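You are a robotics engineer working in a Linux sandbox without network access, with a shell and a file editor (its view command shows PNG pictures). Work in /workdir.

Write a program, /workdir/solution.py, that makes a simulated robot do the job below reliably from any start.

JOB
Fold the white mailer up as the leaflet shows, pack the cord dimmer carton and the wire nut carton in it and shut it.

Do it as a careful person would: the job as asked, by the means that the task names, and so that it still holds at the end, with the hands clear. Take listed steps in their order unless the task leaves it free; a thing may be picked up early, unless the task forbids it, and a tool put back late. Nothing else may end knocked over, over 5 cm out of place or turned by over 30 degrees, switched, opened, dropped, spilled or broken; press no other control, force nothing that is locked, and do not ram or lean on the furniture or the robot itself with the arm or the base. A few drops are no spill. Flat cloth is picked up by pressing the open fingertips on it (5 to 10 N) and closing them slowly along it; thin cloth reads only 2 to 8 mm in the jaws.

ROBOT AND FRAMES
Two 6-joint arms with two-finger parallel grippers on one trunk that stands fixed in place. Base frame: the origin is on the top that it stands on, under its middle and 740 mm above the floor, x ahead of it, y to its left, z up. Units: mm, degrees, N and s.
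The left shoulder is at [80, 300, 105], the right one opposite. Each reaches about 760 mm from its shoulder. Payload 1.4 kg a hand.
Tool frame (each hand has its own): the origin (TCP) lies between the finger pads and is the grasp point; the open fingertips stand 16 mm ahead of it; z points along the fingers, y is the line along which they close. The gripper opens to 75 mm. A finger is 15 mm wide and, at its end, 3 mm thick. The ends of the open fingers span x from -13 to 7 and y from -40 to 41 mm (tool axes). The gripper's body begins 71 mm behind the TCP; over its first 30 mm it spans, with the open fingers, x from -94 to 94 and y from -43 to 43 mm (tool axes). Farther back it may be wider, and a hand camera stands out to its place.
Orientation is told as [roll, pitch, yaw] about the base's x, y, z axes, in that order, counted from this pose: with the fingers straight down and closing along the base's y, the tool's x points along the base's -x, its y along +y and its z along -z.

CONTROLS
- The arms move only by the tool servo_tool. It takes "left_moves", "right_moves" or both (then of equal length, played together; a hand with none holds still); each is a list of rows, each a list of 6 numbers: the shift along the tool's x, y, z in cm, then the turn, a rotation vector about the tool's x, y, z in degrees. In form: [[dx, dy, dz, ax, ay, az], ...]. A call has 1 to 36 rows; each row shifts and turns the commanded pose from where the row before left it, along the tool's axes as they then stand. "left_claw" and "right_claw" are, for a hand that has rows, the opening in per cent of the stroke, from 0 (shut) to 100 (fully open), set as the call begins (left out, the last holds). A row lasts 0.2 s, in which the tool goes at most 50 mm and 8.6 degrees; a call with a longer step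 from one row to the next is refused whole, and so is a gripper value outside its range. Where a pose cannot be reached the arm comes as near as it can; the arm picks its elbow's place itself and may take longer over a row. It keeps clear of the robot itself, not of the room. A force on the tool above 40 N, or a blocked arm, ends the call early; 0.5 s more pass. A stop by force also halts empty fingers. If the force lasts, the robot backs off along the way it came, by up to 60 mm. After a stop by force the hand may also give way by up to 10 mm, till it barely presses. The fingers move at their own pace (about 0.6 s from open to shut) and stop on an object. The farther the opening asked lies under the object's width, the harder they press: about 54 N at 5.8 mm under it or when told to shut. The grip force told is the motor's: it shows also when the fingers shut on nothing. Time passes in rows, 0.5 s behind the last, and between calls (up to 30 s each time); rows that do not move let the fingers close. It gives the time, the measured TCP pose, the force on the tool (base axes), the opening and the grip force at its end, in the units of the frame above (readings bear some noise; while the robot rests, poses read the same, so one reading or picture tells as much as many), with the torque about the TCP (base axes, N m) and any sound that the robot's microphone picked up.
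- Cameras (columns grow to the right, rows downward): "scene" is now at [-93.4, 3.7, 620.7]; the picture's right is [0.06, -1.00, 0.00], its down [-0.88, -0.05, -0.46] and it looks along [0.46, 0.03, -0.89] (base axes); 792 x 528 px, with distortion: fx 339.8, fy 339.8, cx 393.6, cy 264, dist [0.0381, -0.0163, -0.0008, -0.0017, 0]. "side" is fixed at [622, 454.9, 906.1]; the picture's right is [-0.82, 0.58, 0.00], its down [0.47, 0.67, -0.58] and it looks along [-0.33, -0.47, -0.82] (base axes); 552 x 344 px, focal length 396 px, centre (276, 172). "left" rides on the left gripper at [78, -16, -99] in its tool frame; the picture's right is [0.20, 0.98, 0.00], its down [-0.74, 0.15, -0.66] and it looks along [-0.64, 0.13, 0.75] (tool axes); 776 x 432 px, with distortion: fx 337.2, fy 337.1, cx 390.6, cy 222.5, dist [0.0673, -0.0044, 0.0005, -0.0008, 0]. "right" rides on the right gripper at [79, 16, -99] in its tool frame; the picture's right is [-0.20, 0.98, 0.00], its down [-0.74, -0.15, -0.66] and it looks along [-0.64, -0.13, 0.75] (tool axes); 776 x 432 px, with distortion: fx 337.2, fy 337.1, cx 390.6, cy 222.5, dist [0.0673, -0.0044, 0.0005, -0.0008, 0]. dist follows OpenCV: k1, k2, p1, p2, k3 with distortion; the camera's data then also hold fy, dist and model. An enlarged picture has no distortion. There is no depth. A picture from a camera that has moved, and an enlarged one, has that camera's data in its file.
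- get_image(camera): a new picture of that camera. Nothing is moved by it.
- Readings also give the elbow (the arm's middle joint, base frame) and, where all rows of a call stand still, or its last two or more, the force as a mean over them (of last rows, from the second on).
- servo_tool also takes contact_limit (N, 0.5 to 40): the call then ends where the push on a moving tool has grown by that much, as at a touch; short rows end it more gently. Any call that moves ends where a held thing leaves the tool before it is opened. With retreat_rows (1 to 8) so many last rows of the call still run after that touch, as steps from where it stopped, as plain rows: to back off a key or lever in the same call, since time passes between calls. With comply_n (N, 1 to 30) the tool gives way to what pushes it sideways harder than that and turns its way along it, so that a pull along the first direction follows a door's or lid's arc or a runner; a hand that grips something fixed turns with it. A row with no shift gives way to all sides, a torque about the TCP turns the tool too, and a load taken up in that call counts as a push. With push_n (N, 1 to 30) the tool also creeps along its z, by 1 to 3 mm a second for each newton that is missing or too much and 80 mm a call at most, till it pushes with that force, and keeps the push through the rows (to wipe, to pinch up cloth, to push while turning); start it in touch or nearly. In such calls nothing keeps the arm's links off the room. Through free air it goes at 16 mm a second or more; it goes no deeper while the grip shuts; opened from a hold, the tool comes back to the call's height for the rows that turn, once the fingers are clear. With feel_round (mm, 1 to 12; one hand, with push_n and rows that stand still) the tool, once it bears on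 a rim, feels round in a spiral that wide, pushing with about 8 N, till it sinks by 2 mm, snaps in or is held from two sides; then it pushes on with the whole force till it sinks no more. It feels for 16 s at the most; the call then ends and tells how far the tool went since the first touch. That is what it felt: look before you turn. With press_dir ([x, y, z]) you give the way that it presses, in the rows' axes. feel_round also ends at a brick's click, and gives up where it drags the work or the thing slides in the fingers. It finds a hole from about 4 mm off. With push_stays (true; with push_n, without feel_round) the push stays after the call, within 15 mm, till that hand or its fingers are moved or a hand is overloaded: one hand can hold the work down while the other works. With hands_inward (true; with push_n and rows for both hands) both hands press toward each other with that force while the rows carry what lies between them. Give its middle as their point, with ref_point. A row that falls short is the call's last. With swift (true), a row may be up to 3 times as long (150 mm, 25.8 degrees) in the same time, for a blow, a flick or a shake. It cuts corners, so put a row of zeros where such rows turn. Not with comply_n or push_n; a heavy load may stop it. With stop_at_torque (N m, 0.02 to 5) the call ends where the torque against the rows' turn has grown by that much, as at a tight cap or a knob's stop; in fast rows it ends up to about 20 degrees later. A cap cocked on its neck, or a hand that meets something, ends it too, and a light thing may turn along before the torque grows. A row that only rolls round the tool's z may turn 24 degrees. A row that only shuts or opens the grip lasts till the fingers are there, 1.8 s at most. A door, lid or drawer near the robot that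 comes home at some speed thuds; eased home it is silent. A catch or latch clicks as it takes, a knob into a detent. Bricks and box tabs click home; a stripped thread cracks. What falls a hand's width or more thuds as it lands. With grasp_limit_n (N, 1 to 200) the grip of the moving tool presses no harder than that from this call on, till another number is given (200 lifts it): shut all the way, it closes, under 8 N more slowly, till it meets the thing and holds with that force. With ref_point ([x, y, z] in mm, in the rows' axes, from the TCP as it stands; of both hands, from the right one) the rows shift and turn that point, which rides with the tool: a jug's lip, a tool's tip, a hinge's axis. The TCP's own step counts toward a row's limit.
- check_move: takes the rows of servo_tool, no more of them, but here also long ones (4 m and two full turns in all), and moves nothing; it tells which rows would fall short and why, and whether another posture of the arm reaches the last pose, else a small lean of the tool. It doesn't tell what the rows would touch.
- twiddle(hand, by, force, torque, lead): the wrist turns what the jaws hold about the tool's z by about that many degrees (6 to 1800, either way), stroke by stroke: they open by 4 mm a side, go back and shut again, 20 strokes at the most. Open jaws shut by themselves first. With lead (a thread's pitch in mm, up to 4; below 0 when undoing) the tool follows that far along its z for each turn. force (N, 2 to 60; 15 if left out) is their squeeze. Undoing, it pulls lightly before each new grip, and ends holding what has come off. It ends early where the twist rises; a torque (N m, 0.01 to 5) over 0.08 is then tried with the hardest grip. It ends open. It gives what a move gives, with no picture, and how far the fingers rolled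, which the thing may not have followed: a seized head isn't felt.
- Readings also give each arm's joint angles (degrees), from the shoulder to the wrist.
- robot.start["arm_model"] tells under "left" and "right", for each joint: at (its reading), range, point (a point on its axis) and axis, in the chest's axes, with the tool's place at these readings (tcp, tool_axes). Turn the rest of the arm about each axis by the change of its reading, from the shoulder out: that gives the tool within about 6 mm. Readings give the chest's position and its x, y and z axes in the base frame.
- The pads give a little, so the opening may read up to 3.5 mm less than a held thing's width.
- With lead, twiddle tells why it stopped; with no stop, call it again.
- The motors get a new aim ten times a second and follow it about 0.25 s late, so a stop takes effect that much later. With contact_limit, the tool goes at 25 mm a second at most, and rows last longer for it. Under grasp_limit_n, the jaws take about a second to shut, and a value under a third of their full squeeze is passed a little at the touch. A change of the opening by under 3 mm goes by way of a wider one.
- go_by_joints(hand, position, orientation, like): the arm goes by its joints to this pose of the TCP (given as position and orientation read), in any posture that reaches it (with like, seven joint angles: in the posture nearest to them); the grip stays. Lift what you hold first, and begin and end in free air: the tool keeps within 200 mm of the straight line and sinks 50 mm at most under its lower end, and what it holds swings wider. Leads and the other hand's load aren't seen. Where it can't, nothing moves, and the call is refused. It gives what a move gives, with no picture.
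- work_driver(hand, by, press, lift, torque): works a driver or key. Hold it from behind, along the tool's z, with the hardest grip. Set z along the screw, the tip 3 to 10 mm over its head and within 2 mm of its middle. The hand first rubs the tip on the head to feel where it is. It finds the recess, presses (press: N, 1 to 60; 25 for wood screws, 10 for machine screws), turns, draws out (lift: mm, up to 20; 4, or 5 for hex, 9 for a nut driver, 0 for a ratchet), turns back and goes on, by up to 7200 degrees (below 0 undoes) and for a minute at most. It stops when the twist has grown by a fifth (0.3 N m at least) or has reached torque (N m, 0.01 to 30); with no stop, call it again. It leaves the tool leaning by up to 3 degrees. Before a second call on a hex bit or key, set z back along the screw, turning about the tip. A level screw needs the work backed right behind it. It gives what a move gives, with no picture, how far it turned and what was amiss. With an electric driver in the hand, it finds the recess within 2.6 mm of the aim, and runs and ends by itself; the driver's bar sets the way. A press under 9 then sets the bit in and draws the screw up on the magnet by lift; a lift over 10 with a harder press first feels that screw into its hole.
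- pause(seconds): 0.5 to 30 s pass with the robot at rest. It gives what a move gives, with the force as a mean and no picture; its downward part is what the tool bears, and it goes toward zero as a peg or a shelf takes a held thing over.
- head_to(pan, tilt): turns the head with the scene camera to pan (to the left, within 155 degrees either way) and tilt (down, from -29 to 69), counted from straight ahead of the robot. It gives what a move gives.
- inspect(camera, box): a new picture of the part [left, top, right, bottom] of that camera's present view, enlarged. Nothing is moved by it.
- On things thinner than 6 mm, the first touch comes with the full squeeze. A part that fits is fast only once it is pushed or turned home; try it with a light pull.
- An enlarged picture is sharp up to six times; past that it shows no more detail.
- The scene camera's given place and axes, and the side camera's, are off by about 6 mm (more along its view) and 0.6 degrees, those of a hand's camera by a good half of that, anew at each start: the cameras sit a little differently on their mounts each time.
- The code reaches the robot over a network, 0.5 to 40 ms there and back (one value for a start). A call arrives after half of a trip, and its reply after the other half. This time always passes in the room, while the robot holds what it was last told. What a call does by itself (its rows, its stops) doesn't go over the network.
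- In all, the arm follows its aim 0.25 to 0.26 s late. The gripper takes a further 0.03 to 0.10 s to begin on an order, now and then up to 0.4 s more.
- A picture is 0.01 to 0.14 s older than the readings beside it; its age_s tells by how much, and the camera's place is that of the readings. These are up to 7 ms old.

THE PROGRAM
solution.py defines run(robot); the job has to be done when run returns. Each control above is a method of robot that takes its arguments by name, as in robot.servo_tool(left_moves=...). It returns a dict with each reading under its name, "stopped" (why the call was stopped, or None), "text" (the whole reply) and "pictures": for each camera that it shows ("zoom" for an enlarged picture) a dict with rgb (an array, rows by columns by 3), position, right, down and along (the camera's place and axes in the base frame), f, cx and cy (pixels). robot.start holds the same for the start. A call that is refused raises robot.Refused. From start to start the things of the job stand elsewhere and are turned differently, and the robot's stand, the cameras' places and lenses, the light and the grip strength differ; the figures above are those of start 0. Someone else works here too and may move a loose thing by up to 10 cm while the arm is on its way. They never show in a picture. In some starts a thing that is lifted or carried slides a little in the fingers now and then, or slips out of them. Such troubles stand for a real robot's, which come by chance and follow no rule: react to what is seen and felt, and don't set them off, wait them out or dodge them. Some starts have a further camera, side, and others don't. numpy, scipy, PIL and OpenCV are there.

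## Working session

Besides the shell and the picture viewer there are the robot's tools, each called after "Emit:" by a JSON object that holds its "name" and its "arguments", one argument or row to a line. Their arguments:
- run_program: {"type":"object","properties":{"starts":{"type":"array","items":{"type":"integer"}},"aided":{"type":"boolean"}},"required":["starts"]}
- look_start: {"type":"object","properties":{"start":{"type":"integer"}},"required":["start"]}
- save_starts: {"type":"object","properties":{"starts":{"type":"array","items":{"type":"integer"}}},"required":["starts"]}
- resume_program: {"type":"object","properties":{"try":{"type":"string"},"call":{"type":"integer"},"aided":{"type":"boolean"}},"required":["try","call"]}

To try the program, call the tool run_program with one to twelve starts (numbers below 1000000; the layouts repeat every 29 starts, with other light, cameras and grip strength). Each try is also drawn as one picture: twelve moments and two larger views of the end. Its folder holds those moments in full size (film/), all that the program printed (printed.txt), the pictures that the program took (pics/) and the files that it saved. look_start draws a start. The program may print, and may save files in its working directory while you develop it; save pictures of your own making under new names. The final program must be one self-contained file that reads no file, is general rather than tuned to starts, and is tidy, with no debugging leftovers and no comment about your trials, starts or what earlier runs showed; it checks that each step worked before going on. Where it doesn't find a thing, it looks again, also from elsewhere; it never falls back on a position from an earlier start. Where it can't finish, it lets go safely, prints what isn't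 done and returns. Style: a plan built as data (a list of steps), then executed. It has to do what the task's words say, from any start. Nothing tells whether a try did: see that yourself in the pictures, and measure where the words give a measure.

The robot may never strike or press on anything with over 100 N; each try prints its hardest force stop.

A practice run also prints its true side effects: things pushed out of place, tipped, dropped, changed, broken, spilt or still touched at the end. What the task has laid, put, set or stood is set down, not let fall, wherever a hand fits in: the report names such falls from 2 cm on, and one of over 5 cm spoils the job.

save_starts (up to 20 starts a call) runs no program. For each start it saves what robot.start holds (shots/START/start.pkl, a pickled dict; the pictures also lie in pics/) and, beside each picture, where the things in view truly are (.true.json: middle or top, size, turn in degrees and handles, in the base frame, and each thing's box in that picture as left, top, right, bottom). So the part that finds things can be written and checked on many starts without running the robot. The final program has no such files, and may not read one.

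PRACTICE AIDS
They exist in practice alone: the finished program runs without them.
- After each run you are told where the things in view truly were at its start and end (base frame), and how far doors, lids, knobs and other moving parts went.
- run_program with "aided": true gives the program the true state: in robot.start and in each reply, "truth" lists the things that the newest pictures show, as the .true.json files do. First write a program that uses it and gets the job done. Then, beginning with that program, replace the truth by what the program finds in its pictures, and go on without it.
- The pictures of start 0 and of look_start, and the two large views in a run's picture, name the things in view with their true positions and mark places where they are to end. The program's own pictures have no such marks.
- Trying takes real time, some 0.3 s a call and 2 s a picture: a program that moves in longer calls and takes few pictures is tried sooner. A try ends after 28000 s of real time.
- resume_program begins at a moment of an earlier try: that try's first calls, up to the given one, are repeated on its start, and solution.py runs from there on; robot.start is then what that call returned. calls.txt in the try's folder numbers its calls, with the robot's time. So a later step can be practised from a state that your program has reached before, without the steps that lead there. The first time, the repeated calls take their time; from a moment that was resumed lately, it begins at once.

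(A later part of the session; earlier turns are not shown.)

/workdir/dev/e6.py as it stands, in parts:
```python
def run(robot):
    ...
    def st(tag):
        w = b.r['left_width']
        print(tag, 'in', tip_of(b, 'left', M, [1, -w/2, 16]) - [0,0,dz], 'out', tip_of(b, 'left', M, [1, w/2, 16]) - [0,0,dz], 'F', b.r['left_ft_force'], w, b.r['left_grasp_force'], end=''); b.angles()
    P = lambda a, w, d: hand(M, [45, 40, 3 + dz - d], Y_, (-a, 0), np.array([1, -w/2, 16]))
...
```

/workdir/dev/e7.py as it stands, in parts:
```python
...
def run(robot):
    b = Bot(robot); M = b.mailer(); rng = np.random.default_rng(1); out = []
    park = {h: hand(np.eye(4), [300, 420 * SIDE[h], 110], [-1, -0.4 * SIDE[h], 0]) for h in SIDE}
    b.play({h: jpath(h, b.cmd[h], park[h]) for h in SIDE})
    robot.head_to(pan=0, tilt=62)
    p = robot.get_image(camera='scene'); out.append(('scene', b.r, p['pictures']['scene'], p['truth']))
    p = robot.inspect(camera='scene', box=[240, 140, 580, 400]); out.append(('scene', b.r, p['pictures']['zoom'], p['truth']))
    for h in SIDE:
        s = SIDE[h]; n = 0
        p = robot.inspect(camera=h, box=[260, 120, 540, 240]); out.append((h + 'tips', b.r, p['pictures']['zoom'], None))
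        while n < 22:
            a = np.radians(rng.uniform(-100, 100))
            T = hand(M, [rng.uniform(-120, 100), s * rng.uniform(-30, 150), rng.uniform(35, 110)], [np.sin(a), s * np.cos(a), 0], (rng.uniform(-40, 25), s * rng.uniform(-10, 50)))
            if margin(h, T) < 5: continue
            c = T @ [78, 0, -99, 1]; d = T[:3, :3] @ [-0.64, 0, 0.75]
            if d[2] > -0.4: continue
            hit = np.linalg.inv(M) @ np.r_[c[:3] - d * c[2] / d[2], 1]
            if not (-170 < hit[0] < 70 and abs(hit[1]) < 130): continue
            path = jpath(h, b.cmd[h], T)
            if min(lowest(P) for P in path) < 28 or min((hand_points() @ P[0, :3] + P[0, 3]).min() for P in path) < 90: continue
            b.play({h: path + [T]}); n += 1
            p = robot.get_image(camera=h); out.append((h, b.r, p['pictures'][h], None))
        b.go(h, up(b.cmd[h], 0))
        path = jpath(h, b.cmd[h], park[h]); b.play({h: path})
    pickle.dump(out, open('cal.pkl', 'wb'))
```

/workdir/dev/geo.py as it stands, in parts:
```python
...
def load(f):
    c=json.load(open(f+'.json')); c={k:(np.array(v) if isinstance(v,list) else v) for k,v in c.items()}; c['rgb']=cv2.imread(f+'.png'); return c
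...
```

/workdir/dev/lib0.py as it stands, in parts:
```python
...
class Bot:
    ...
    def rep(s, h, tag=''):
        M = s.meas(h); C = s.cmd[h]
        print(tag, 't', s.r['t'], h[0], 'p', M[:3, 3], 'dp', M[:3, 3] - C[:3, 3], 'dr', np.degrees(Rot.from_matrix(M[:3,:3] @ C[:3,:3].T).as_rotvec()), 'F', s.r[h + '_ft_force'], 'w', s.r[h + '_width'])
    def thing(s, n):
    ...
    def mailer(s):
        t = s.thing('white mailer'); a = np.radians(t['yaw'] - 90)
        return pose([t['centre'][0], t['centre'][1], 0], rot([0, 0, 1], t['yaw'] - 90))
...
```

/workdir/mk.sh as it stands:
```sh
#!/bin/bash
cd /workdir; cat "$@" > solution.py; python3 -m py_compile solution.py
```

View /workdir/pics/t.png

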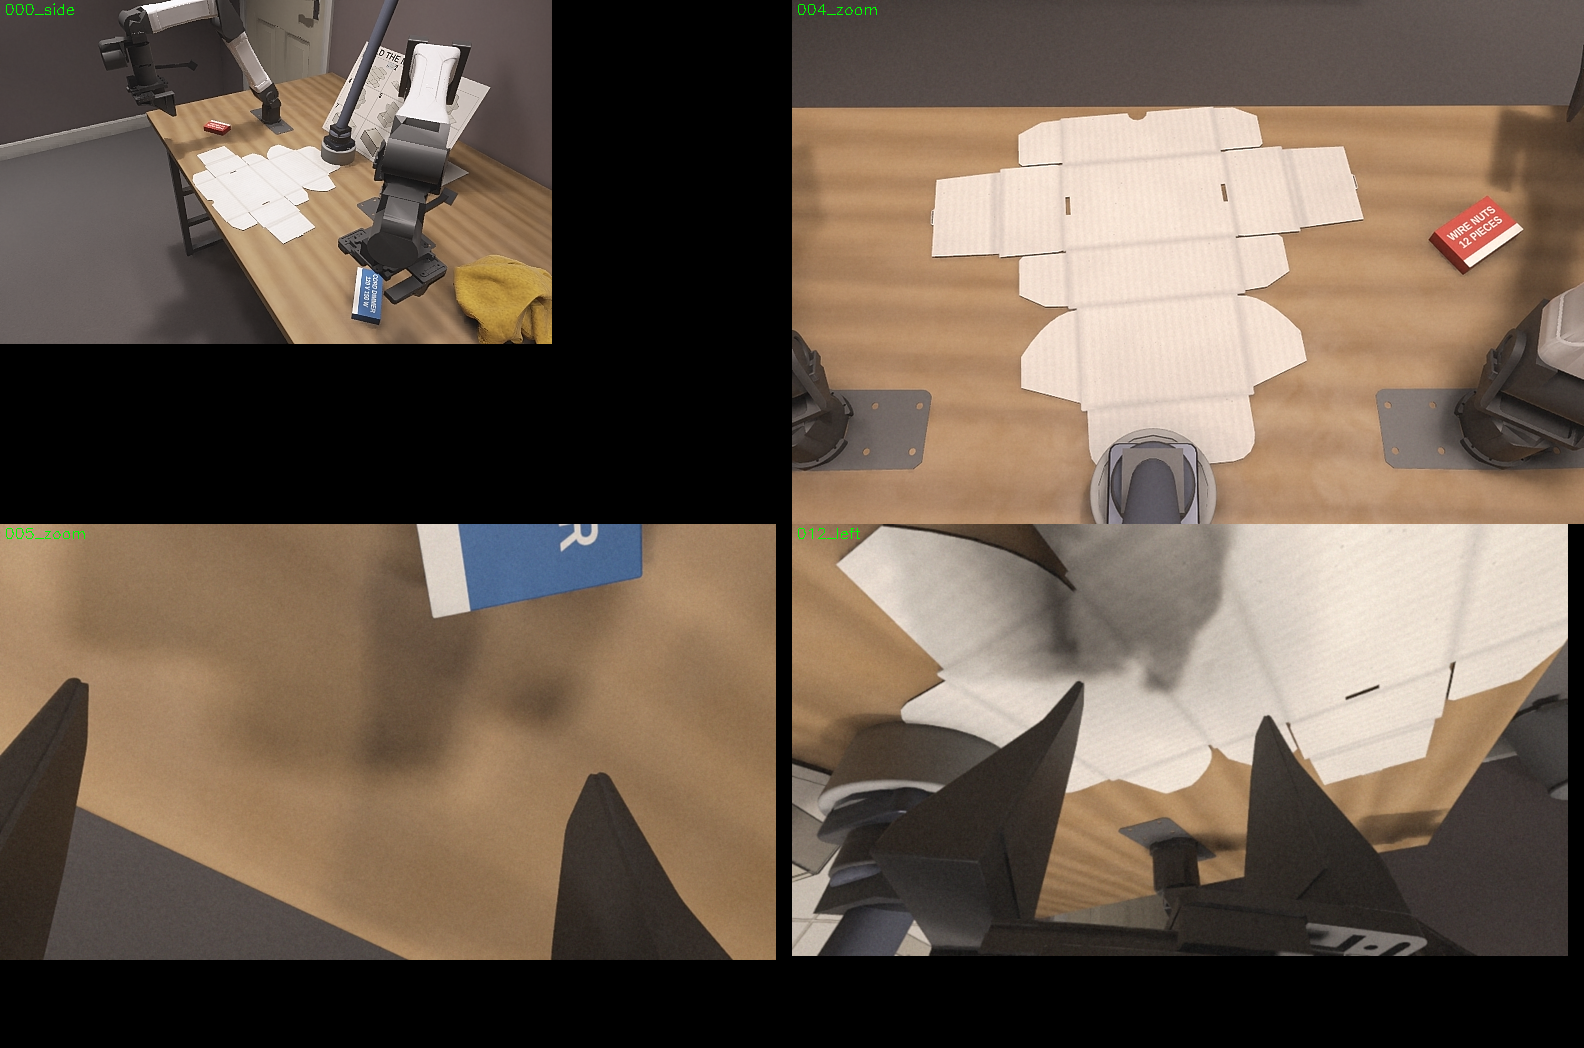

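```bash
cd /workdir; mkdir -p src state; cat > src/a_geom.py <<'EOF'
import cv2
import numpy as np
from scipy.ndimage import map_coordinates
from scipy.optimize import least_squares
from scipy.spatial.transform import Rotation

# ---------------------------------------------------------------- poses

X, Y, Z = np.eye(3)


def unit(v):
    v = np.asarray(v, float)
    return v / np.linalg.norm(v)


def pose(p=(0, 0, 0), R=np.eye(3)):
    T = np.eye(4)
    T[:3, :3], T[:3, 3] = R, p
    return T


def rot(axis, degrees):
    return cv2.Rodrigues(unit(axis) * np.radians(degrees))[0]


def turn(point, axis, degrees):
    """The turn about a line."""
    R = rot(axis, degrees)
    return pose(np.asarray(point, float) - R @ point, R)


def twist(x):
    return pose(x[:3], cv2.Rodrigues(np.radians(x[3:6]))[0])


def untwist(T):
    return np.r_[T[:3, 3], np.degrees(Rotation.from_matrix(T[:3, :3]).as_rotvec())]


def flat(x, y, yaw):
    return pose((x, y, 0), rot(Z, yaw))


def yaw_of(T):
    return np.degrees(np.arctan2(T[1, 0], T[0, 0]))


def inv(T):
    return pose(-T[:3, :3].T @ T[:3, 3], T[:3, :3].T)


def apply(T, points):
    return np.asarray(points, float) @ T[:3, :3].T + T[:3, 3]


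def gap(A, B):
    """Millimetres and degrees between two poses."""
    d = untwist(inv(A) @ B)
    return np.linalg.norm(d[:3]), np.linalg.norm(d[3:])


def line(A, B, mm=30, deg=7):
    """Poses from A (left out) to B, at most mm and deg apart."""
    d, a = gap(A, B)
    n = max(1, int(np.ceil(max(d / mm, a / deg))))
    step = untwist(inv(A) @ B)
    return [A @ twist(step * (i + 1) / n) for i in range(n)]


def raised(T, dz):
    return pose((0, 0, dz)) @ T


# ---------------------------------------------------------------- arm kinematics

SIDE = {'left': 1, 'right': -1}
LOW = np.array([-148, -88, 2, -88, 2, -118.])
HIGH = np.array([173, 118, 175, 88, 178, 118.])
UPPER, FORE, FORE_BEND, WRIST, HAND_Z, HAND_X = 264.0, 252.25, 13.76, 74.0, 166.3, 44.0


def joints_for(hand, T):
    """The joint angles for a tool pose; the elbow's is below its range if the pose is too far."""
    s, R = SIDE[hand], T[:3, :3]
    wrist = T[:3, 3] - HAND_Z * R[:, 2] - HAND_X * R[:, 0] - [60, 300 * s, 105]
    swing = np.arctan2(wrist[1], wrist[0])
    out = np.array([np.cos(swing), np.sin(swing), 0])
    across = np.array([-out[1], out[0], 0])
    pitch = (np.arctan2(R[:, 2] @ out, R[2, 2]) + np.pi / 4) % (2 * np.pi) - np.pi / 4
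    r, z = wrist @ out - 20 - WRIST * np.sin(pitch), wrist[2] - WRIST * np.cos(pitch)
    c = (r * r + z * z - UPPER ** 2 - FORE ** 2) / (2 * UPPER * FORE)
    bend = np.arccos(np.clip(c, -1, 1))
    shoulder = np.arctan2(r, z) - np.arctan2(FORE * np.sin(bend), UPPER + FORE * np.cos(bend))
    elbow = bend + np.radians(FORE_BEND)
    back = np.sin(pitch) * Z - np.cos(pitch) * out
    roll = np.arctan2(R[:, 1] @ back, -R[:, 0] @ back)
    tilt = np.pi / 2 + s * np.arcsin(np.clip(R[:, 2] @ across, -1, 1))
    q = np.degrees([-s * swing, shoulder, elbow, pitch - shoulder - elbow, tilt, -s * roll])
    if abs(c) > 1:
        q[2] = -100
    return q


def links(hand, q):
    """The frames from the arm's foot to its tool."""
    s = SIDE[hand]
    frames = [pose((60, 300 * s, 105), rot(Z, -s * q[0]))]
    for p, axis, angle in (((20, 0, 0), Y, q[1]), ((0, 0, UPPER), Y, q[2] - FORE_BEND),
                           ((0, 0, FORE), Y, q[3] + FORE_BEND), ((0, 0, WRIST), X, -s * (q[4] - 90)),
                           ((0, 0, 0), Z, -s * q[5]), ((HAND_X, 0, HAND_Z), Z, 0)):
        frames.append(frames[-1] @ pose(p, rot(axis, angle)))
    return frames


def read_pose(reply, hand):
    R = Rotation.from_euler('xyz', reply[hand + '_orientation'], degrees=True).as_matrix()
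    return pose(reply[hand + '_position'], R @ np.diag([-1., 1., -1.]))


class Arm:
    """One arm, with what its readings are off by: in the joints, at the foot and at the camera."""

    def __init__(self, hand):
        self.hand = hand
        self.errors = np.zeros((3, 6))

    def joints(self, T):
        return joints_for(self.hand, inv(twist(self.errors[1])) @ T) - self.errors[0]

    def at(self, q):
        return twist(self.errors[1]) @ links(self.hand, q + self.errors[0])[-1]

    def margin(self, T):
        q = self.joints(T)
        return min((q - LOW).min(), (HIGH - q).min())

    def true(self, reading):
        return self.at(joints_for(self.hand, reading))

    def reading(self, T):
        return links(self.hand, self.joints(T))[-1]
EOF
cat > dev/mkcal.py <<'EOF'
exec(open('/workdir/src/a_geom.py').read())
import pickle
np.set_printoptions(precision=2,suppress=True,linewidth=160)
def cam_pose(c): return pose(c['position'], Rotation.from_matrix(np.column_stack([c['right'], c['down'], c['along']])).as_matrix())
M=flat(296,7.4,5.3); out={}
for run in ('015_start1','015_start30'):
  D=pickle.load(open('runs/%s/fit.pkl'%run,'rb'))
  for h in SIDE:
    data=[(read_pose(r,h),inv(read_pose(r,h))@cam_pose(c),M@C) for hh,r,c,C,i in D if hh==h and i['n']>60]
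    a=Arm(h)
    def f(x,full=False):
        a.errors=x.reshape(3,6); o=[]
        for T,mount,C in data:
            Tm=C@inv(mount@twist(a.errors[2])); o.append(untwist(inv(Tm)@a.true(T))*[1,1,1,3,3,3])
        if full: return np.array(o)
        return np.r_[np.ravel(o)*2,x/np.r_[[3]*6,[6]*3,[1]*3,[3]*3,[.3]*3]]
    r=least_squares(f,np.zeros(18),loss='cauchy'); o=f(r.x,True); print(run,h,np.median(abs(o),0),*r.x.reshape(3,6),sep='\n  ')
    if run=='015_start1': out[h]=r.x.reshape(3,6)
pickle.dump(out,open('state/cal1.pkl','wb'))
EOF
python3 dev/mkcal.py
```

```text
015_start1
  left
  [0.33 0.25 0.22 0.21 0.23 0.45]
  [ 0.15 -0.08  0.13  0.89  1.27  0.74]
  [ 3.13  1.12 -4.92  0.3  -0.53 -0.39]
  [ 3.35  1.45 -4.37 -0.02 -0.12 -0.21]
015_start1
  right
  [0.47 0.34 0.17 0.38 0.22 0.31]
  [-1.05  0.15  0.68  2.28 -1.13 -2.2 ]
  [ 9.62 -0.13 -5.19 -0.66 -0.56  0.31]
  [ 0.91  6.1  -0.41  0.06  0.02 -0.02]
015_start30
  left
  [0.31 0.27 0.17 0.15 0.33 0.4 ]
  [ 0.18 -0.03  0.14  0.86  1.34  0.94]
  [ 3.37  1.33 -5.47  0.41 -0.53 -0.41]
  [ 4.89  1.52 -1.52 -0.03 -0.06 -0.1 ]
015_start30
  right
  [0.47 0.29 0.22 0.37 0.14 0.39]
  [-1.03  0.2   0.77  2.2  -1.2  -1.85]
  [10.01  0.25 -4.64 -0.49 -0.69  0.31]
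  [-0.62  0.34 -4.68 -0.22  0.15  0.13]
```

```bash
cd /workdir; cat > src/b_rig.py <<'EOF'


# ---------------------------------------------------------------- driving the arms

class Trouble(Exception):
    """A step did not go as it should."""


class Rig:
    """The robot, commanded in true poses."""

    def __init__(self, robot):
        self.robot, self.reply = robot, robot.start
        self.arm = {h: Arm(h) for h in SIDE}
        self.aim = {h: read_pose(self.reply, h) for h in SIDE}

    def now(self, hand):
        return self.arm[hand].true(read_pose(self.reply, hand))

    def goal(self, hand):
        return self.arm[hand].true(self.aim[hand])

    def width(self, hand):
        return self.reply[hand + '_width']

    def play(self, paths, widths=None, **options):
        """Runs one list of poses for each hand; tells whether all were run."""
        rows = {}
        for hand, path in paths.items():
            if min(self.arm[hand].margin(T) for T in path) < 0:
                raise Trouble('a pose is out of the %s arm\'s reach' % hand)
            rows[hand] = [self.arm[hand].reading(T) for T in path]
        count = max(len(r) for r in rows.values())
        for first in range(0, count, 36):
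            call = dict(options)
            for hand, aims in rows.items():
                call[hand + '_moves'] = []
                for k in range(first, min(first + 36, count)):
                    aim = aims[min(k, len(aims) - 1)]
                    step = untwist(inv(self.aim[hand]) @ aim) * [.1, .1, .1, 1, 1, 1]
                    call[hand + '_moves'].append([float(v) for v in step])
                    self.aim[hand] = aim
                if widths and hand in widths:
                    call[hand + '_claw'] = float(np.clip(widths[hand] / 0.75, 0, 100))
            self.reply = self.robot.servo_tool(**call)
            if self.reply['stopped']:
                for hand in rows:
                    self.aim[hand] = read_pose(self.reply, hand)
                return False
        return True

    def go(self, hand, *poses, width=None, mm=30, deg=7, **options):
        """Moves one hand straight through the poses."""
        path = [self.goal(hand)]
        for T in poses:
            path += line(path[-1], T, mm, deg)
        return self.play({hand: path[1:]}, None if width is None else {hand: width}, **options)

    def grip(self, hand, width, force=200, rows=3):
        self.play({hand: [self.goal(hand)] * rows}, {hand: width}, grasp_limit_n=force)


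def tool(point, side, lean=(0, 0), at=(1, 0, 16)):
    """The tool pose that has its point `at` on `point`, its x toward `side`, and leans toward x and y."""
    z = -unit([np.tan(np.radians(lean[0])), np.tan(np.radians(lean[1])), 1])
    x = unit(np.asarray(side, float) - z * (z @ side))
    R = np.column_stack([x, np.cross(z, x), z])
    return pose(np.asarray(point, float) - R @ at, R)
EOF
cat > dev/d.py <<'EOF'

import pickle, json
np.set_printoptions(precision=1, suppress=True, linewidth=170)
def thing(g, n):
    for t in g.reply.get('truth') or []:
        if t['name'] == n: return t
def tmailer(g):
    t = thing(g, 'white mailer'); return flat(t['centre'][0], t['centre'][1], t['yaw'] - 90)
def angs(g):
    t = thing(g, 'white mailer')
    return 'M %s ' % (t and (t['centre'], t['yaw'], t['tilt']),) + ' '.join('%s=%.1f' % (''.join(w[:2] for w in t['name'].split()[2:]), t['now']) for t in g.reply.get('truth') or [] if 'now' in t and abs(t['now']) > 0.7)
def rep(g, h, M, tag='', at=(1, 0, 16)):
    T = inv(M) @ g.now(h); C = inv(M) @ g.goal(h)
    print(tag, 't%.1f' % g.reply['t'], h[0], apply(T, at), 'lag', apply(T, at) - apply(C, at), untwist(pose(R=T[:3, :3] @ C[:3, :3].T))[3:], 'F', M[:3, :3].T @ g.reply[h + '_ft_force'], 'w', g.width(h), g.reply[h + '_grasp_force'], g.reply['stopped'] or '', angs(g))
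def rig1(robot):
    g = Rig(robot); c = pickle.load(open('/workdir/state/cal1.pkl', 'rb'))
    for h in SIDE: g.arm[h].errors = c[h]
    return g
def zoomat(g, P, size=120, cam='scene'):
    c = g.robot.start['pictures'][cam] if not hasattr(g, 'lastcam') else g.lastcam
    d = np.asarray(P, float) - c['position']; u = c['cx'] + c['f'] * (d @ c['right']) / (d @ c['along']); v = c['cy'] + c['f'] * (d @ c['down']) / (d @ c['along'])
    H, W = c['rgb'].shape[:2]; u = np.clip(u, size / 2, W - size / 2); v = np.clip(v, size / 3, H - size / 3)
    g.robot.inspect(camera=cam, box=[int(u - size / 2), int(v - size / 3), int(u + size / 2), int(v + size / 3)])
EOF
cat > dev/f1.py <<'EOF'
def run(robot):
    g = rig1(robot); M = flat(296, 7.4, 5.3); h = 'left'
    P = lambda a, w, d, x=44: M @ tool([x, 40, 3 - d], Y, (-a, 0), (1, -w / 2, 16))
    def st(tag):
        w = g.width(h); rep(g, h, M, tag, (1, -w / 2, 16)); print('      outer', apply(inv(M) @ g.now(h), (1, w / 2, 16)))
    g.go(h, P(-3, 75, -60), P(-3, 75, -8), width=75); st('above')
    for d in (-3, 0, 2, 4): g.go(h, P(-3, 75, d)); st('down %d' % d)
    robot.get_image(camera=h)
    g.grip(h, 0, 8, 8); st('close')
    robot.get_image(camera=h); w = g.width(h)
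    for a in (2, 6, 12, 20, 30, 45):
        g.go(h, P(a, w, 4 + a / 15), deg=2); st(a)
    robot.get_image(camera=h)
    g.grip(h, 75); st('open')
    g.go(h, P(45, 75, -30)); st('up')
    g.reply = robot.pause(seconds=5); st('later')
EOF
./mk.sh src/a_geom.py src/b_rig.py dev/d.py dev/f1.py
```

```text
(no output)
```

Emit:
{"name": "run_program", "arguments": {
  "starts": [1],
  "aided": true
}}

```text
start 1: the program ran to its end; ended at 32 s after 18 calls; force stops 0; side effects: none; picture: runs/016_start1/film.png
truly, at the start (base frame, mm): white mailer middle [296.0, 7.0, 2.0], turned 95.0 degrees; cord dimmer carton middle [250.0, 429.0, 9.0], turned 46.0 degrees; white mailer inside top [292.0, 7.0, 3.0], turned 95.0 degrees; wire nut carton middle [250.0, -322.0, 9.0], turned -56.0 degrees; white mailer left inner wall middle [314.0, -181.0, 2.0], turned to -0.0 degrees (shut 90.0, open 0.0); white mailer left wall top middle [311.0, -147.0, 2.0], turned to -0.0 degrees (shut 90.0, open 0.0); yellow t-shirt middle [50.0, 578.0, 35.0], its own corners (two of the hem, then the upper outer ends) [[77.0, 536.0, 1.0], [40.0, 576.0, 1.0], [77.0, 691.0, 1.0], [86.0, 608.0, 1.0]], the middle of its top edge [71.0, 610.0, 58.0], 16% lying open; white mailer left front ear middle [388.0, -92.0, 2.0], turned to -0.0 degrees (shut 90.0, open 0.0); white mailer left outer wall middle [308.0, -112.0, 2.0], turned to -0.0 degrees (shut 90.0, open 0.0); white mailer left back ear middle [225.0, -108.0, 2.0], turned to 0.0 degrees (shut 90.0, open 0.0); white mailer right inner wall middle [278.0, 195.0, 2.0], turned to -0.0 degrees (shut 90.0, open 0.0); white mailer front wall middle [378.0, 15.0, 2.0], turned to 0.0 degrees (shut 90.0, open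 0.0); white mailer left lid wing middle [142.0, -108.0, 2.0], turned to 0.0 degrees (shut 90.0, open 0.0); white mailer right wall top middle [281.0, 161.0, 2.0], turned to -0.0 degrees (shut 90.0, open 0.0); white mailer back wall middle [213.0, -1.0, 2.0], turned to -0.0 degrees (shut 90.0, open 0.0); white mailer right outer wall middle [285.0, 127.0, 2.0], turned to -0.0 degrees (shut 90.0, open 0.0)
truly, at the end (base frame, mm): white mailer middle [297.0, 8.0, 2.0], turned 95.0 degrees; cord dimmer carton middle [250.0, 429.0, 9.0], turned 46.0 degrees; white mailer inside top [293.0, 8.0, 3.0], turned 95.0 degrees; wire nut carton middle [250.0, -322.0, 9.0], turned -56.0 degrees; white mailer front wall middle [379.0, 16.0, 2.0], turned to 0.1 degrees (shut 90.0, open 0.0); white mailer right front ear middle [368.0, 123.0, 2.0], turned to 0.0 degrees (shut 90.0, open 0.0); white mailer right outer wall middle [285.0, 128.0, 2.0], turned to 0.1 degrees (shut 90.0, open 0.0); white mailer right wall top middle [282.0, 162.0, 2.0], turned to -0.0 degrees (shut 90.0, open 0.0); white mailer back wall middle [214.0, 0.0, 2.0], turned to -0.0 degrees (shut 90.0, open 0.0); white mailer left front ear middle [388.0, -91.0, 2.0], turned to 0.0 degrees (shut 90.0, open 0.0); white mailer right back ear middle [205.0, 107.0, 2.0], turned to 0.0 degrees (shut 90.0, open 0.0); white mailer right inner wall middle [279.0, 196.0, 2.0], turned to -0.0 degrees (shut 90.0, open 0.0); white mailer left outer wall middle [308.0, -111.0, 2.0], turned to 0.0 degrees (shut 90.0, open 0.0); white mailer left inner wall middle [314.0, -180.0, 2.0], turned to -0.0 degrees (shut 90.0, open 0.0); white mailer left wall top middle [311.0, -146.0, 2.0], turned to -0.0 degrees (shut 90.0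, open 0.0); white mailer left back ear middle [226.0, -107.0, 2.0], turned to 0.0 degrees (shut 90.0, open 0.0)
truly, parts that move: white mailer left inner wall turns from 90 (shut) to 0 (open) degrees: -0 at the start, -0 to -0 on the way, -0 at the end; white mailer left wall top turns from 90 (shut) to 0 (open) degrees: -0 at the start, -0 to -0 on the way, -0 at the end; white mailer left front ear turns from 90 (shut) to 0 (open) degrees: -0 at the start, -0 to -0 on the way, 0 at the end; white mailer left outer wall turns from 90 (shut) to 0 (open) degrees: -0 at the start, -0 to 0.1 on the way, 0 at the end; white mailer left back ear turns from 90 (shut) to 0 (open) degrees: 0 at the start, 0 to 0 on the way, 0 at the end; white mailer right inner wall turns from 90 (shut) to 0 (open) degrees: -0 at the start, -0 to -0 on the way, -0 at the end; white mailer front wall turns from 90 (shut) to 0 (open) degrees: 0 at the start, 0 to 7.1 on the way, 0.1 at the end; white mailer left lid wing turns from 90 (shut) to 0 (open) degrees: 0 at the start, 0 to 0 on the way, 0 at the end
above t4.2 l [42.9 38.5 13.4] lag [-1.1 -1.5  2.4] [-0.3 -0.2  0.1] F [ 1.6 -0.5  0.3] w 74.9 0.1  M ([296.0, 7.0, 2.0], 95.0, 0) 
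      outer [117.7  38.5   9.8]
down -3 t4.9 l [43.  39.   7.7] lag [-1.  -1.   1.7] [-0.3 -0.2  0.2] F [ 0.9 -0.2  1.6] w 74.9 0.0  M ([296.0, 7.0, 2.0], 95.0, 0) 
      outer [117.8  39.2   4.1]
down 0 t5.6 l [42.7 39.9  4. ] lag [-1.3 -0.1  1. ] [-0.2 -0.1  0.2] F [-1.7  0.8  0.8] w 74.9 0.1  M ([296.0, 7.0, 2.0], 95.0, 0) 
      outer [117.5  40.1   0.3]
down 2 t6.3 l [43.  40.2  3.6] lag [-1.   0.2  2.6] [-0.2 -0.1  0.2] F [-1.  -1.8  4.2] w 74.9 0.0  M ([296.0, 7.0, 2.0], 95.0, 0) 
      outer [117.9  40.4  -0.1]
down 4 t7.1 l [42.9 40.1  3.2] lag [-1.2  0.1  4.2] [-0.2 -0.3  0.2] F [-0.8 -2.3  7.9] w 74.9 0.0  M ([296.0, 7.0, 2.0], 95.0, 0) 
      outer [117.7  40.3  -0.3]
close t14.0 l [56.5 39.2  2.3] lag [ 1.7 -0.8  3.9] [-0.3 -0.7 -0.1] F [ 2.6 -1.2  8.5] w 53.3 6.7  M ([293.0, 7.0, 2.0], 96.0, 0) 
      outer [109.7  39.    0.2]
2 t15.2 l [54.7 38.7  3.3] lag [10.7 -1.3  4.4] [-0.6 -2.2 -0.3] F [ 4.2 -1.   9.2] w 53.3 6.7  M ([293.0, 7.0, 2.0], 96.0, 0) frwa=7.1
      outer [107.8  38.5   7.2]
6 t17.0 l [57.  39.3  2.5] lag [ 4.9 -0.7  3.1] [-0.4 -0.9 -0.1] F [ 1.8 -1.2  5.7] w 37.0 0.0  M ([293.0, 7.0, 2.0], 96.0, 0) 
      outer [93.7 39.2  7. ]
12 t18.2 l [61.8 39.5  3.6] lag [ 0.8 -0.5  1.8] [-0.1 -0.3 -0.1] F [ 0.9 -0.8  3.9] w 18.5 0.0  M ([295.0, 8.0, 2.0], 95.0, 0) 
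      outer [79.9 39.5  7.5]
20 t19.7 l [68.8 41.   7. ] lag [-0.2  1.   0.2] [ 0.1  0.2 -0.1] F [ 0.5 -2.1 -0.2] w 0.0 43.9  M ([297.0, 8.0, 2.0], 95.0, 0) 
      outer [68.8 41.   7. ]
30 t21.6 l [66.8 40.2 10.1] lag [-0.3  0.2 -0.2] [ 0.3  0.5 -0. ] F [ 0.5 -1.  -0.3] w 0.0 43.7  M ([297.0, 8.0, 2.0], 95.0, 0) 
      outer [66.8 40.2 10.1]
45 t23.7 l [62.  40.2 14.8] lag [-0.9  0.2 -0.1] [0.1 0.2 0.1] F [ 0.3 -0.   0.2] w 0.0 43.4  M ([297.0, 8.0, 2.0], 95.0, 0) 
      outer [62.  40.2 14.8]
open t25.2 l [49.5 39.5  2.9] lag [13.  -0.5 14.3] [ 0.1 -4.8  0.8] F [ 2.3 -1.6  7.1] w 74.4 0.1  M ([297.0, 8.0, 2.0], 95.0, 0) 
      outer [97.6 40.1 59.7]
up t26.1 l [45.3 40.6 31.2] lag [ 1.3  0.6 -1.8] [-0.1 -0.1 -0. ] F [-0.6  0.1 -1.6] w 74.9 0.0  M ([297.0, 8.0, 2.0], 95.0, 0) 
      outer [98.2 40.7 84.3]
later t31.6 l [45.4 40.5 31.5] lag [ 1.4  0.5 -1.5] [-0.1 -0.1 -0. ] F [-0.1  0.3 -0.8] w 74.9 0.0  M ([297.0, 8.0, 2.0], 95.0, 0) 
      outer [98.3 40.6 84.6]
```

```bash
cd /workdir; cat > dev/f1.py <<'EOF'
def run(robot):
    g = rig1(robot); M = flat(296, 7.4, 5.3); h = 'left'
    P = lambda a, w, d, x=44: M @ tool([x, 40, 3 - d], Y, (-a, 0), (1, -w / 2, 16))
    def st(tag):
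        w = g.width(h); rep(g, h, M, tag, (1, -w / 2, 16)); print('      outer', apply(inv(M) @ g.now(h), (1, w / 2, 16)))
    g.go(h, P(-2, 75, -60), P(-2, 75, -8), width=75)
    for d in (0, 9): g.go(h, P(-2, 75, d)); st('down %d' % d)
    g.grip(h, 55, 5, 2); st('close')
    robot.get_image(camera=h); w = g.width(h); x = apply(inv(M) @ g.now(h), (1, -w / 2, 16))[0]
    for a in (2, 6, 12, 20, 30, 45, 55):
        g.go(h, P(a, g.width(h), 9 + a / 10, x), deg=2); st(a)
    robot.get_image(camera=h); robot.get_image(camera='side')
    g.grip(h, 75); st('open')
    g.go(h, P(45, 75, -20, x + 10)); st('up')
    g.reply = robot.pause(seconds=5); robot.get_image(camera='scene'); st('later')
EOF
./mk.sh src/a_geom.py src/b_rig.py dev/d.py dev/f1.py
```

```text
(no output)
```

Emit:
{"name": "run_program", "arguments": {
  "starts": [1],
  "aided": true
}}

```text
start 1: the program ran to its end; ended at 29 s after 18 calls; force stops 0; side effects: none; picture: runs/017_start1/film.png
truly, at the start (base frame, mm): white mailer middle [296.0, 7.0, 2.0], turned 95.0 degrees; cord dimmer carton middle [250.0, 429.0, 9.0], turned 46.0 degrees; white mailer inside top [292.0, 7.0, 3.0], turned 95.0 degrees; wire nut carton middle [250.0, -322.0, 9.0], turned -56.0 degrees; white mailer left inner wall middle [314.0, -181.0, 2.0], turned to -0.0 degrees (shut 90.0, open 0.0); white mailer left wall top middle [311.0, -147.0, 2.0], turned to -0.0 degrees (shut 90.0, open 0.0); yellow t-shirt middle [50.0, 578.0, 35.0], its own corners (two of the hem, then the upper outer ends) [[77.0, 536.0, 1.0], [40.0, 576.0, 1.0], [77.0, 691.0, 1.0], [86.0, 608.0, 1.0]], the middle of its top edge [71.0, 610.0, 58.0], 16% lying open; white mailer left front ear middle [388.0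, -92.0, 2.0], turned to -0.0 degrees (shut 90.0, open 0.0); white mailer left outer wall middle [308.0, -112.0, 2.0], turned to -0.0 degrees (shut 90.0, open 0.0); white mailer left back ear middle [225.0, -108.0, 2.0], turned to 0.0 degrees (shut 90.0, open 0.0); white mailer right inner wall middle [278.0, 195.0, 2.0], turned to -0.0 degrees (shut 90.0, open 0.0); white mailer front wall middle [378.0, 15.0, 2.0], turned to 0.0 degrees (shut 90.0, open 0.0); white mailer left lid wing middle [142.0, -108.0, 2.0], turned to 0.0 degrees (shut 90.0, open 0.0); white mailer right wall top middle [281.0, 161.0, 2.0], turned to -0.0 degrees (shut 90.0, open 0.0); white mailer back wall middle [213.0, -1.0, 2.0], turned to -0.0 degrees (shut 90.0, open 0.0); white mailer right outer wall middle [285.0, 127.0, 2.0], turned to -0.0 degrees (shut 90.0, open 0.0)
truly, at the end (base frame, mm): white mailer middle [303.0, 9.0, 2.0], turned 96.0 degrees; cord dimmer carton middle [250.0, 429.0, 9.0], turned 46.0 degrees; white mailer inside top [299.0, 9.0, 3.0], turned 96.0 degrees; wire nut carton middle [250.0, -322.0, 9.0], turned -56.0 degrees; white mailer front wall middle [385.0, 17.0, 2.0], turned to 0.2 degrees (shut 90.0, open 0.0); white mailer right front ear middle [374.0, 124.0, 2.0], turned to 0.1 degrees (shut 90.0, open 0.0); white mailer right outer wall middle [291.0, 129.0, 2.0], turned to 0.0 degrees (shut 90.0, open 0.0); white mailer right wall top middle [288.0, 163.0, 2.0], turned to 0.0 degrees (shut 90.0, open 0.0); white mailer left front ear middle [395.0, -90.0, 2.0], turned to 0.0 degrees (shut 90.0, open 0.0); white mailer back wall middle [220.0, 1.0, 2.0], turned to -0.0 degrees (shut 90.0, open 0.0); white mailer right back ear middle [211.0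, 108.0, 2.0], turned to 0.0 degrees (shut 90.0, open 0.0); white mailer right inner wall middle [285.0, 197.0, 2.0], turned to 0.0 degrees (shut 90.0, open 0.0); white mailer left outer wall middle [315.0, -110.0, 2.0], turned to 0.1 degrees (shut 90.0, open 0.0); white mailer left inner wall middle [321.0, -179.0, 2.0], turned to -0.0 degrees (shut 90.0, open 0.0); white mailer left wall top middle [318.0, -145.0, 2.0], turned to -0.0 degrees (shut 90.0, open 0.0); white mailer left back ear middle [232.0, -106.0, 2.0], turned to 0.2 degrees (shut 90.0, open 0.0)
truly, parts that move: white mailer left inner wall turns from 90 (shut) to 0 (open) degrees: -0 at the start, -0 to -0 on the way, -0 at the end; white mailer left wall top turns from 90 (shut) to 0 (open) degrees: -0 at the start, -0 to -0 on the way, -0 at the end; white mailer left front ear turns from 90 (shut) to 0 (open) degrees: -0 at the start, -0 to -0 on the way, 0 at the end; white mailer left outer wall turns from 90 (shut) to 0 (open) degrees: -0 at the start, -0 to 0.2 on the way, 0.1 at the end; white mailer left back ear turns from 90 (shut) to 0 (open) degrees: 0 at the start, 0 to 0.2 on the way, 0.2 at the end; white mailer right inner wall turns from 90 (shut) to 0 (open) degrees: -0 at the start, -0 to -0 on the way, 0 at the end; white mailer front wall turns from 90 (shut) to 0 (open) degrees: 0 at the start, 0 to 4.6 on the way, 0.2 at the end; white mailer left lid wing turns from 90 (shut) to 0 (open) degrees: 0 at the start, 0 to 0 on the way, 0 at the end
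down 0 t4.9 l [42.1 39.3  5. ] lag [-2.  -0.7  2. ] [-0.2 -0.   0.2] F [ 0.1 -0.9  0.1] w 74.9 0.1  M ([296.0, 7.0, 2.0], 95.0, 0) 
      outer [117.   39.5   2.4]
down 9 t5.6 l [42.4 39.1  1.5] lag [-1.7 -0.9  7.5] [-0.4 -0.2  0.2] F [ 3.3 -2.9 14.4] w 74.9 0.2  M ([296.0, 7.0, 2.0], 95.0, 0) 
      outer [117.2  39.3  -0.8]
close t11.3 l [44.3 39.5  1.5] lag [-2.1 -0.5  7.6] [-0.4 -0.   0.3] F [ 1.7 -2.4 13.5] w 70.1 3.8  M ([296.0, 7.0, 2.0], 96.0, 0) 
      outer [114.4  39.8  -0.9]
2 t12.5 l [43.3 38.7  1.5] lag [-1.  -1.3  7.7] [-0.4  0.   0. ] F [ 1.4 -2.5 15.8] w 70.1 3.6  M ([296.0, 7.0, 2.0], 96.0, 0) frwa=4.6
      outer [113.4  38.8   3.9]
6 t13.8 l [44.9 39.5  1.2] lag [-1.5 -0.5  7.6] [-0.2  0.3  0.2] F [-1.1  0.  13.8] w 66.0 0.0  M ([296.0, 7.0, 2.0], 96.0, 0) 
      outer [110.5  39.7   7.7]
12 t15.0 l [46.9 40.3  1.6] lag [-3.4  0.3  7.5] [-0.5  0.4  0. ] F [-2.4 -1.6 14.9] w 53.8 0.0  M ([297.0, 8.0, 2.0], 96.0, 0) 
      outer [99.7 40.4 12.4]
20 t16.3 l [47.2 39.8  1.6] lag [ 3.  -0.2  9.7] [-0.1 -1.1 -0.2] F [-2.6 -1.7 18. ] w 54.2 0.1  M ([298.0, 8.0, 2.0], 96.0, 0) 
      outer [97.7 39.7 21.2]
30 t17.8 l [47.6 40.   1.7] lag [ 3.2  0.  10.7] [ 0.6 -1.3 -0.2] F [-6.5 -1.2 18.8] w 54.2 0.0  M ([298.0, 8.0, 2.0], 96.0, 0) 
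      outer [93.9 39.5 29.9]
45 t20.0 l [53.2 39.8  2.7] lag [ 8.7 -0.2 13.2] [ 0.5 -3.1  0.4] F [-2.2 -0.1 10.3] w 54.0 0.0  M ([303.0, 9.0, 2.0], 96.0, 0) 
      outer [89.2 39.6 43. ]
55 t21.5 l [52.6 39.8  3. ] lag [ 8.3 -0.2 14.5] [-0.  -4.   0.9] F [-3.3 -1.8  9.4] w 54.0 0.1  M ([303.0, 9.0, 2.0], 96.0, 0) 
      outer [80.5 40.2 49.3]
open t22.8 l [52.1 39.5  2.3] lag [13.5 -0.5 21.9] [ 0.1 -6.   1.5] F [-1.1 -1.7 12.5] w 73.9 0.0  M ([303.0, 9.0, 2.0], 96.0, 0) 
      outer [87.9 40.4 66.9]
up t23.8 l [55.6 39.7 23.1] lag [ 1.2 -0.3  0. ] [-0.  -0.1  0. ] F [-0.3 -0.1 -0.9] w 74.9 0.0  M ([303.0, 9.0, 2.0], 96.0, 0) 
      outer [108.5  39.7  76.1]
later t29.3 l [55.5 39.7 23. ] lag [ 1.1 -0.3 -0.1] [-0.  -0.1  0. ] F [0.4 0.2 0.4] w 74.9 0.1  M ([303.0, 9.0, 2.0], 96.0, 0) 
      outer [108.4  39.8  76. ]
```

```bash
cd /workdir; cat > dev/f1.py <<'EOF'
def run(robot):
    g = rig1(robot); M = flat(296, 7.4, 5.3); h = 'left'
    P = lambda a, w, d, x=44: M @ tool([x, 40, 3 - d], Y, (-a, 0), (1, -w / 2, 16))
    def st(tag):
        w = g.width(h); rep(g, h, M, tag, (1, -w / 2, 16)); print('      outer', apply(inv(M) @ g.now(h), (1, w / 2, 16)))
    g.go(h, P(-1, 75, -60), P(-1, 75, -8), width=75)
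    for d in (0, 12): g.go(h, P(-1, 75, d)); st('down %d' % d)
    g.grip(h, 55, 10, 1); st('close')
    w = g.width(h); x = apply(inv(M) @ g.now(h), (1, -w / 2, 16))[0]
    for a in (2, 5, 8, 12, 20, 30, 45, 55):
        g.go(h, P(a, g.width(h), 12 + a / 20, x), deg=3); st(a)
        if g.reply[h + '_grasp_force'] < 1: break
    robot.inspect(camera=h, box=[260, 100, 620, 300]); robot.get_image(camera='side')
    g.grip(h, 75); st('open')
    g.go(h, P(a, 75, -20, x + 10)); st('up')
    g.reply = robot.pause(seconds=5); robot.get_image(camera='scene'); st('later')
EOF
./mk.sh src/a_geom.py src/b_rig.py dev/d.py dev/f1.py
```

```text
(no output)
```

Emit:
{"name": "run_program", "arguments": {
  "starts": [1],
  "aided": true
}}

```text
start 1: the program ran to its end; ended at 21 s after 11 calls; force stops 0; side effects: none; picture: runs/018_start1/film.png
truly, at the start (base frame, mm): white mailer middle [296.0, 7.0, 2.0], turned 95.0 degrees; cord dimmer carton middle [250.0, 429.0, 9.0], turned 46.0 degrees; white mailer inside top [292.0, 7.0, 3.0], turned 95.0 degrees; wire nut carton middle [250.0, -322.0, 9.0], turned -56.0 degrees; white mailer left inner wall middle [314.0, -181.0, 2.0], turned to -0.0 degrees (shut 90.0, open 0.0); white mailer left wall top middle [311.0, -147.0, 2.0], turned to -0.0 degrees (shut 90.0, open 0.0); yellow t-shirt middle [50.0, 578.0, 35.0], its own corners (two of the hem, then the upper outer ends) [[77.0, 536.0, 1.0], [40.0, 576.0, 1.0], [77.0, 691.0, 1.0], [86.0, 608.0, 1.0]], the middle of its top edge [71.0, 610.0, 58.0], 16% lying open; white mailer left front ear middle [388.0, -92.0, 2.0], turned to -0.0 degrees (shut 90.0, open 0.0); white mailer left outer wall middle [308.0, -112.0, 2.0], turned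 to -0.0 degrees (shut 90.0, open 0.0); white mailer left back ear middle [225.0, -108.0, 2.0], turned to 0.0 degrees (shut 90.0, open 0.0); white mailer right inner wall middle [278.0, 195.0, 2.0], turned to -0.0 degrees (shut 90.0, open 0.0); white mailer front wall middle [378.0, 15.0, 2.0], turned to 0.0 degrees (shut 90.0, open 0.0); white mailer left lid wing middle [142.0, -108.0, 2.0], turned to 0.0 degrees (shut 90.0, open 0.0); white mailer right wall top middle [281.0, 161.0, 2.0], turned to -0.0 degrees (shut 90.0, open 0.0); white mailer back wall middle [213.0, -1.0, 2.0], turned to -0.0 degrees (shut 90.0, open 0.0); white mailer right outer wall middle [285.0, 127.0, 2.0], turned to -0.0 degrees (shut 90.0, open 0.0)
truly, at the end (base frame, mm): white mailer middle [294.0, 8.0, 2.0], turned 96.0 degrees; cord dimmer carton middle [250.0, 429.0, 9.0], turned 46.0 degrees; white mailer inside top [290.0, 7.0, 3.0], turned 96.0 degrees; wire nut carton middle [250.0, -322.0, 9.0], turned -56.0 degrees; white mailer front wall middle [376.0, 16.0, 2.0], turned to 0.3 degrees (shut 90.0, open 0.0); white mailer right front ear middle [364.0, 123.0, 2.0], turned to 0.0 degrees (shut 90.0, open 0.0); white mailer right outer wall middle [282.0, 127.0, 2.0], turned to 0.1 degrees (shut 90.0, open 0.0); white mailer left front ear middle [386.0, -91.0, 2.0], turned to 0.0 degrees (shut 90.0, open 0.0); white mailer right wall top middle [278.0, 162.0, 2.0], turned to -0.0 degrees (shut 90.0, open 0.0); white mailer right inner wall middle [275.0, 196.0, 2.0], turned to -0.0 degrees (shut 90.0, open 0.0); white mailer back wall middle [211.0, -1.0, 2.0], turned to -0.0 degrees (shut 90.0, open 0.0); white mailer left outer wall middle [306.0, -112.0, 2.0], turned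 to 0.2 degrees (shut 90.0, open 0.0); white mailer right back ear middle [202.0, 107.0, 2.0], turned to 0.0 degrees (shut 90.0, open 0.0); white mailer left inner wall middle [313.0, -180.0, 2.0], turned to -0.0 degrees (shut 90.0, open 0.0); white mailer left wall top middle [309.0, -146.0, 2.0], turned to -0.0 degrees (shut 90.0, open 0.0); white mailer left back ear middle [223.0, -107.0, 2.0], turned to 0.0 degrees (shut 90.0, open 0.0)
truly, parts that move: white mailer left inner wall turns from 90 (shut) to 0 (open) degrees: -0 at the start, -0 to -0 on the way, -0 at the end; white mailer left wall top turns from 90 (shut) to 0 (open) degrees: -0 at the start, -0 to -0 on the way, -0 at the end; white mailer left front ear turns from 90 (shut) to 0 (open) degrees: -0 at the start, -0 to -0 on the way, 0 at the end; white mailer left outer wall turns from 90 (shut) to 0 (open) degrees: -0 at the start, -0 to 0.2 on the way, 0.2 at the end; white mailer left back ear turns from 90 (shut) to 0 (open) degrees: 0 at the start, 0 to 0 on the way, 0 at the end; white mailer right inner wall turns from 90 (shut) to 0 (open) degrees: -0 at the start, -0 to -0 on the way, -0 at the end; white mailer front wall turns from 90 (shut) to 0 (open) degrees: 0 at the start, 0 to 0.4 on the way, 0.3 at the end; white mailer left lid wing turns from 90 (shut) to 0 (open) degrees: 0 at the start, 0 to 0 on the way, 0 at the end
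down 0 t4.9 l [42.5 38.9  4.9] lag [-1.6 -1.1  1.9] [ 0.  -0.2  0.3] F [ 0.7 -0.1  1.5] w 74.9 0.0  M ([296.0, 7.0, 2.0], 95.0, 0) 
      outer [117.4  39.3   3.8]
down 12 t5.6 l [42.4 39.4  0.6] lag [-1.6 -0.6  9.6] [-0.3 -0.5  0.4] F [ 2.  -3.9 20.4] w 74.9 0.1  M ([296.0, 7.0, 2.0], 95.0, 0) 
      outer [117.3  39.9  -0.1]
close t11.1 l [45.2 39.8  0.7] lag [-2.  -0.2  9.7] [-0.5  0.   0.3] F [ 1.2 -1.8 18.1] w 68.6 11.7  M ([296.0, 7.0, 2.0], 96.0, 0) 
      outer [113.8  40.1  -0.6]
2 t12.7 l [46.5 40.1  0.8] lag [-4.4  0.1  9.7] [-0.2  0.5  0.4] F [-0.3 -2.8 18.1] w 57.1 0.0  M ([296.0, 8.0, 2.0], 95.0, 0) 
      outer [103.6  40.5   2.2]
open t14.8 l [38.7 40.4  3. ] lag [-3.4  0.4 12.2] [-0.2  0.   0.2] F [0.7 0.1 0.3] w 74.9 0.1  M ([294.0, 8.0, 2.0], 96.0, 0) 
      outer [113.5  40.7   5.6]
up t15.7 l [54.8 39.8 23.2] lag [-0.4 -0.2  0.2] [-0.2 -0.1  0.3] F [-2.6  1.2  0.1] w 74.9 0.0  M ([294.0, 8.0, 2.0], 96.0, 0) 
      outer [129.7  40.2  26. ]
later t21.2 l [55.3 40.  23.9] lag [ 0.1 -0.   0.9] [-0.2 -0.1  0.3] F [0.  0.2 0.9] w 74.9 0.0  M ([294.0, 8.0, 2.0], 96.0, 0) 
      outer [130.2  40.4  26.7]
```

```bash
cd /workdir
cat > dev/f1.py <<'EOF'
def run(robot):
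    g = rig1(robot); M = flat(296, 7.4, 5.3); h = 'left'
    P = lambda a, w, d, x=44: M @ tool([x, 40, 3 - d], Y, (-a, 0), (1, -w / 2, 16))
    def st(tag):
        w = g.width(h); rep(g, h, M, tag, (1, -w / 2, 16)); print('      outer', apply(inv(M) @ g.now(h), (1, w / 2, 16)))
    def pic():
        g.lastcam = robot.get_image(camera='right')['pictures']['right']; zoomat(g, apply(M, [80, 40, 12]), 200, 'right')
    g.go('right', M @ tool([80, -70, 22], -Y, (0, -42)), width=75)
    g.go(h, P(-3, 75, -60), P(-3, 75, -8), width=75)
    for d in (0, 10): g.go(h, P(-3, 75, d)); st('down %d' % d)
    g.grip(h, 55, 8, 1); st('close'); pic()
    w = g.width(h); x = apply(inv(M) @ g.now(h), (1, -w / 2, 16))[0]
    for a in (2, 5, 8, 12, 20, 30, 45, 55):
        g.go(h, P(a, g.width(h), 10 + a / 20, x), deg=3); st(a); zoomat(g, apply(M, [80, 40, 12]), 200, 'right')
        if g.reply[h + '_grasp_force'] < 1: break
    g.grip(h, 75); st('open')
    g.go(h, P(a, 75, -20, x + 10)); st('up')
    g.reply = robot.pause(seconds=5); robot.get_image(camera='scene'); st('later')
EOF
./mk.sh src/a_geom.py src/b_rig.py dev/d.py dev/f1.py
```

```text
(no output)
```

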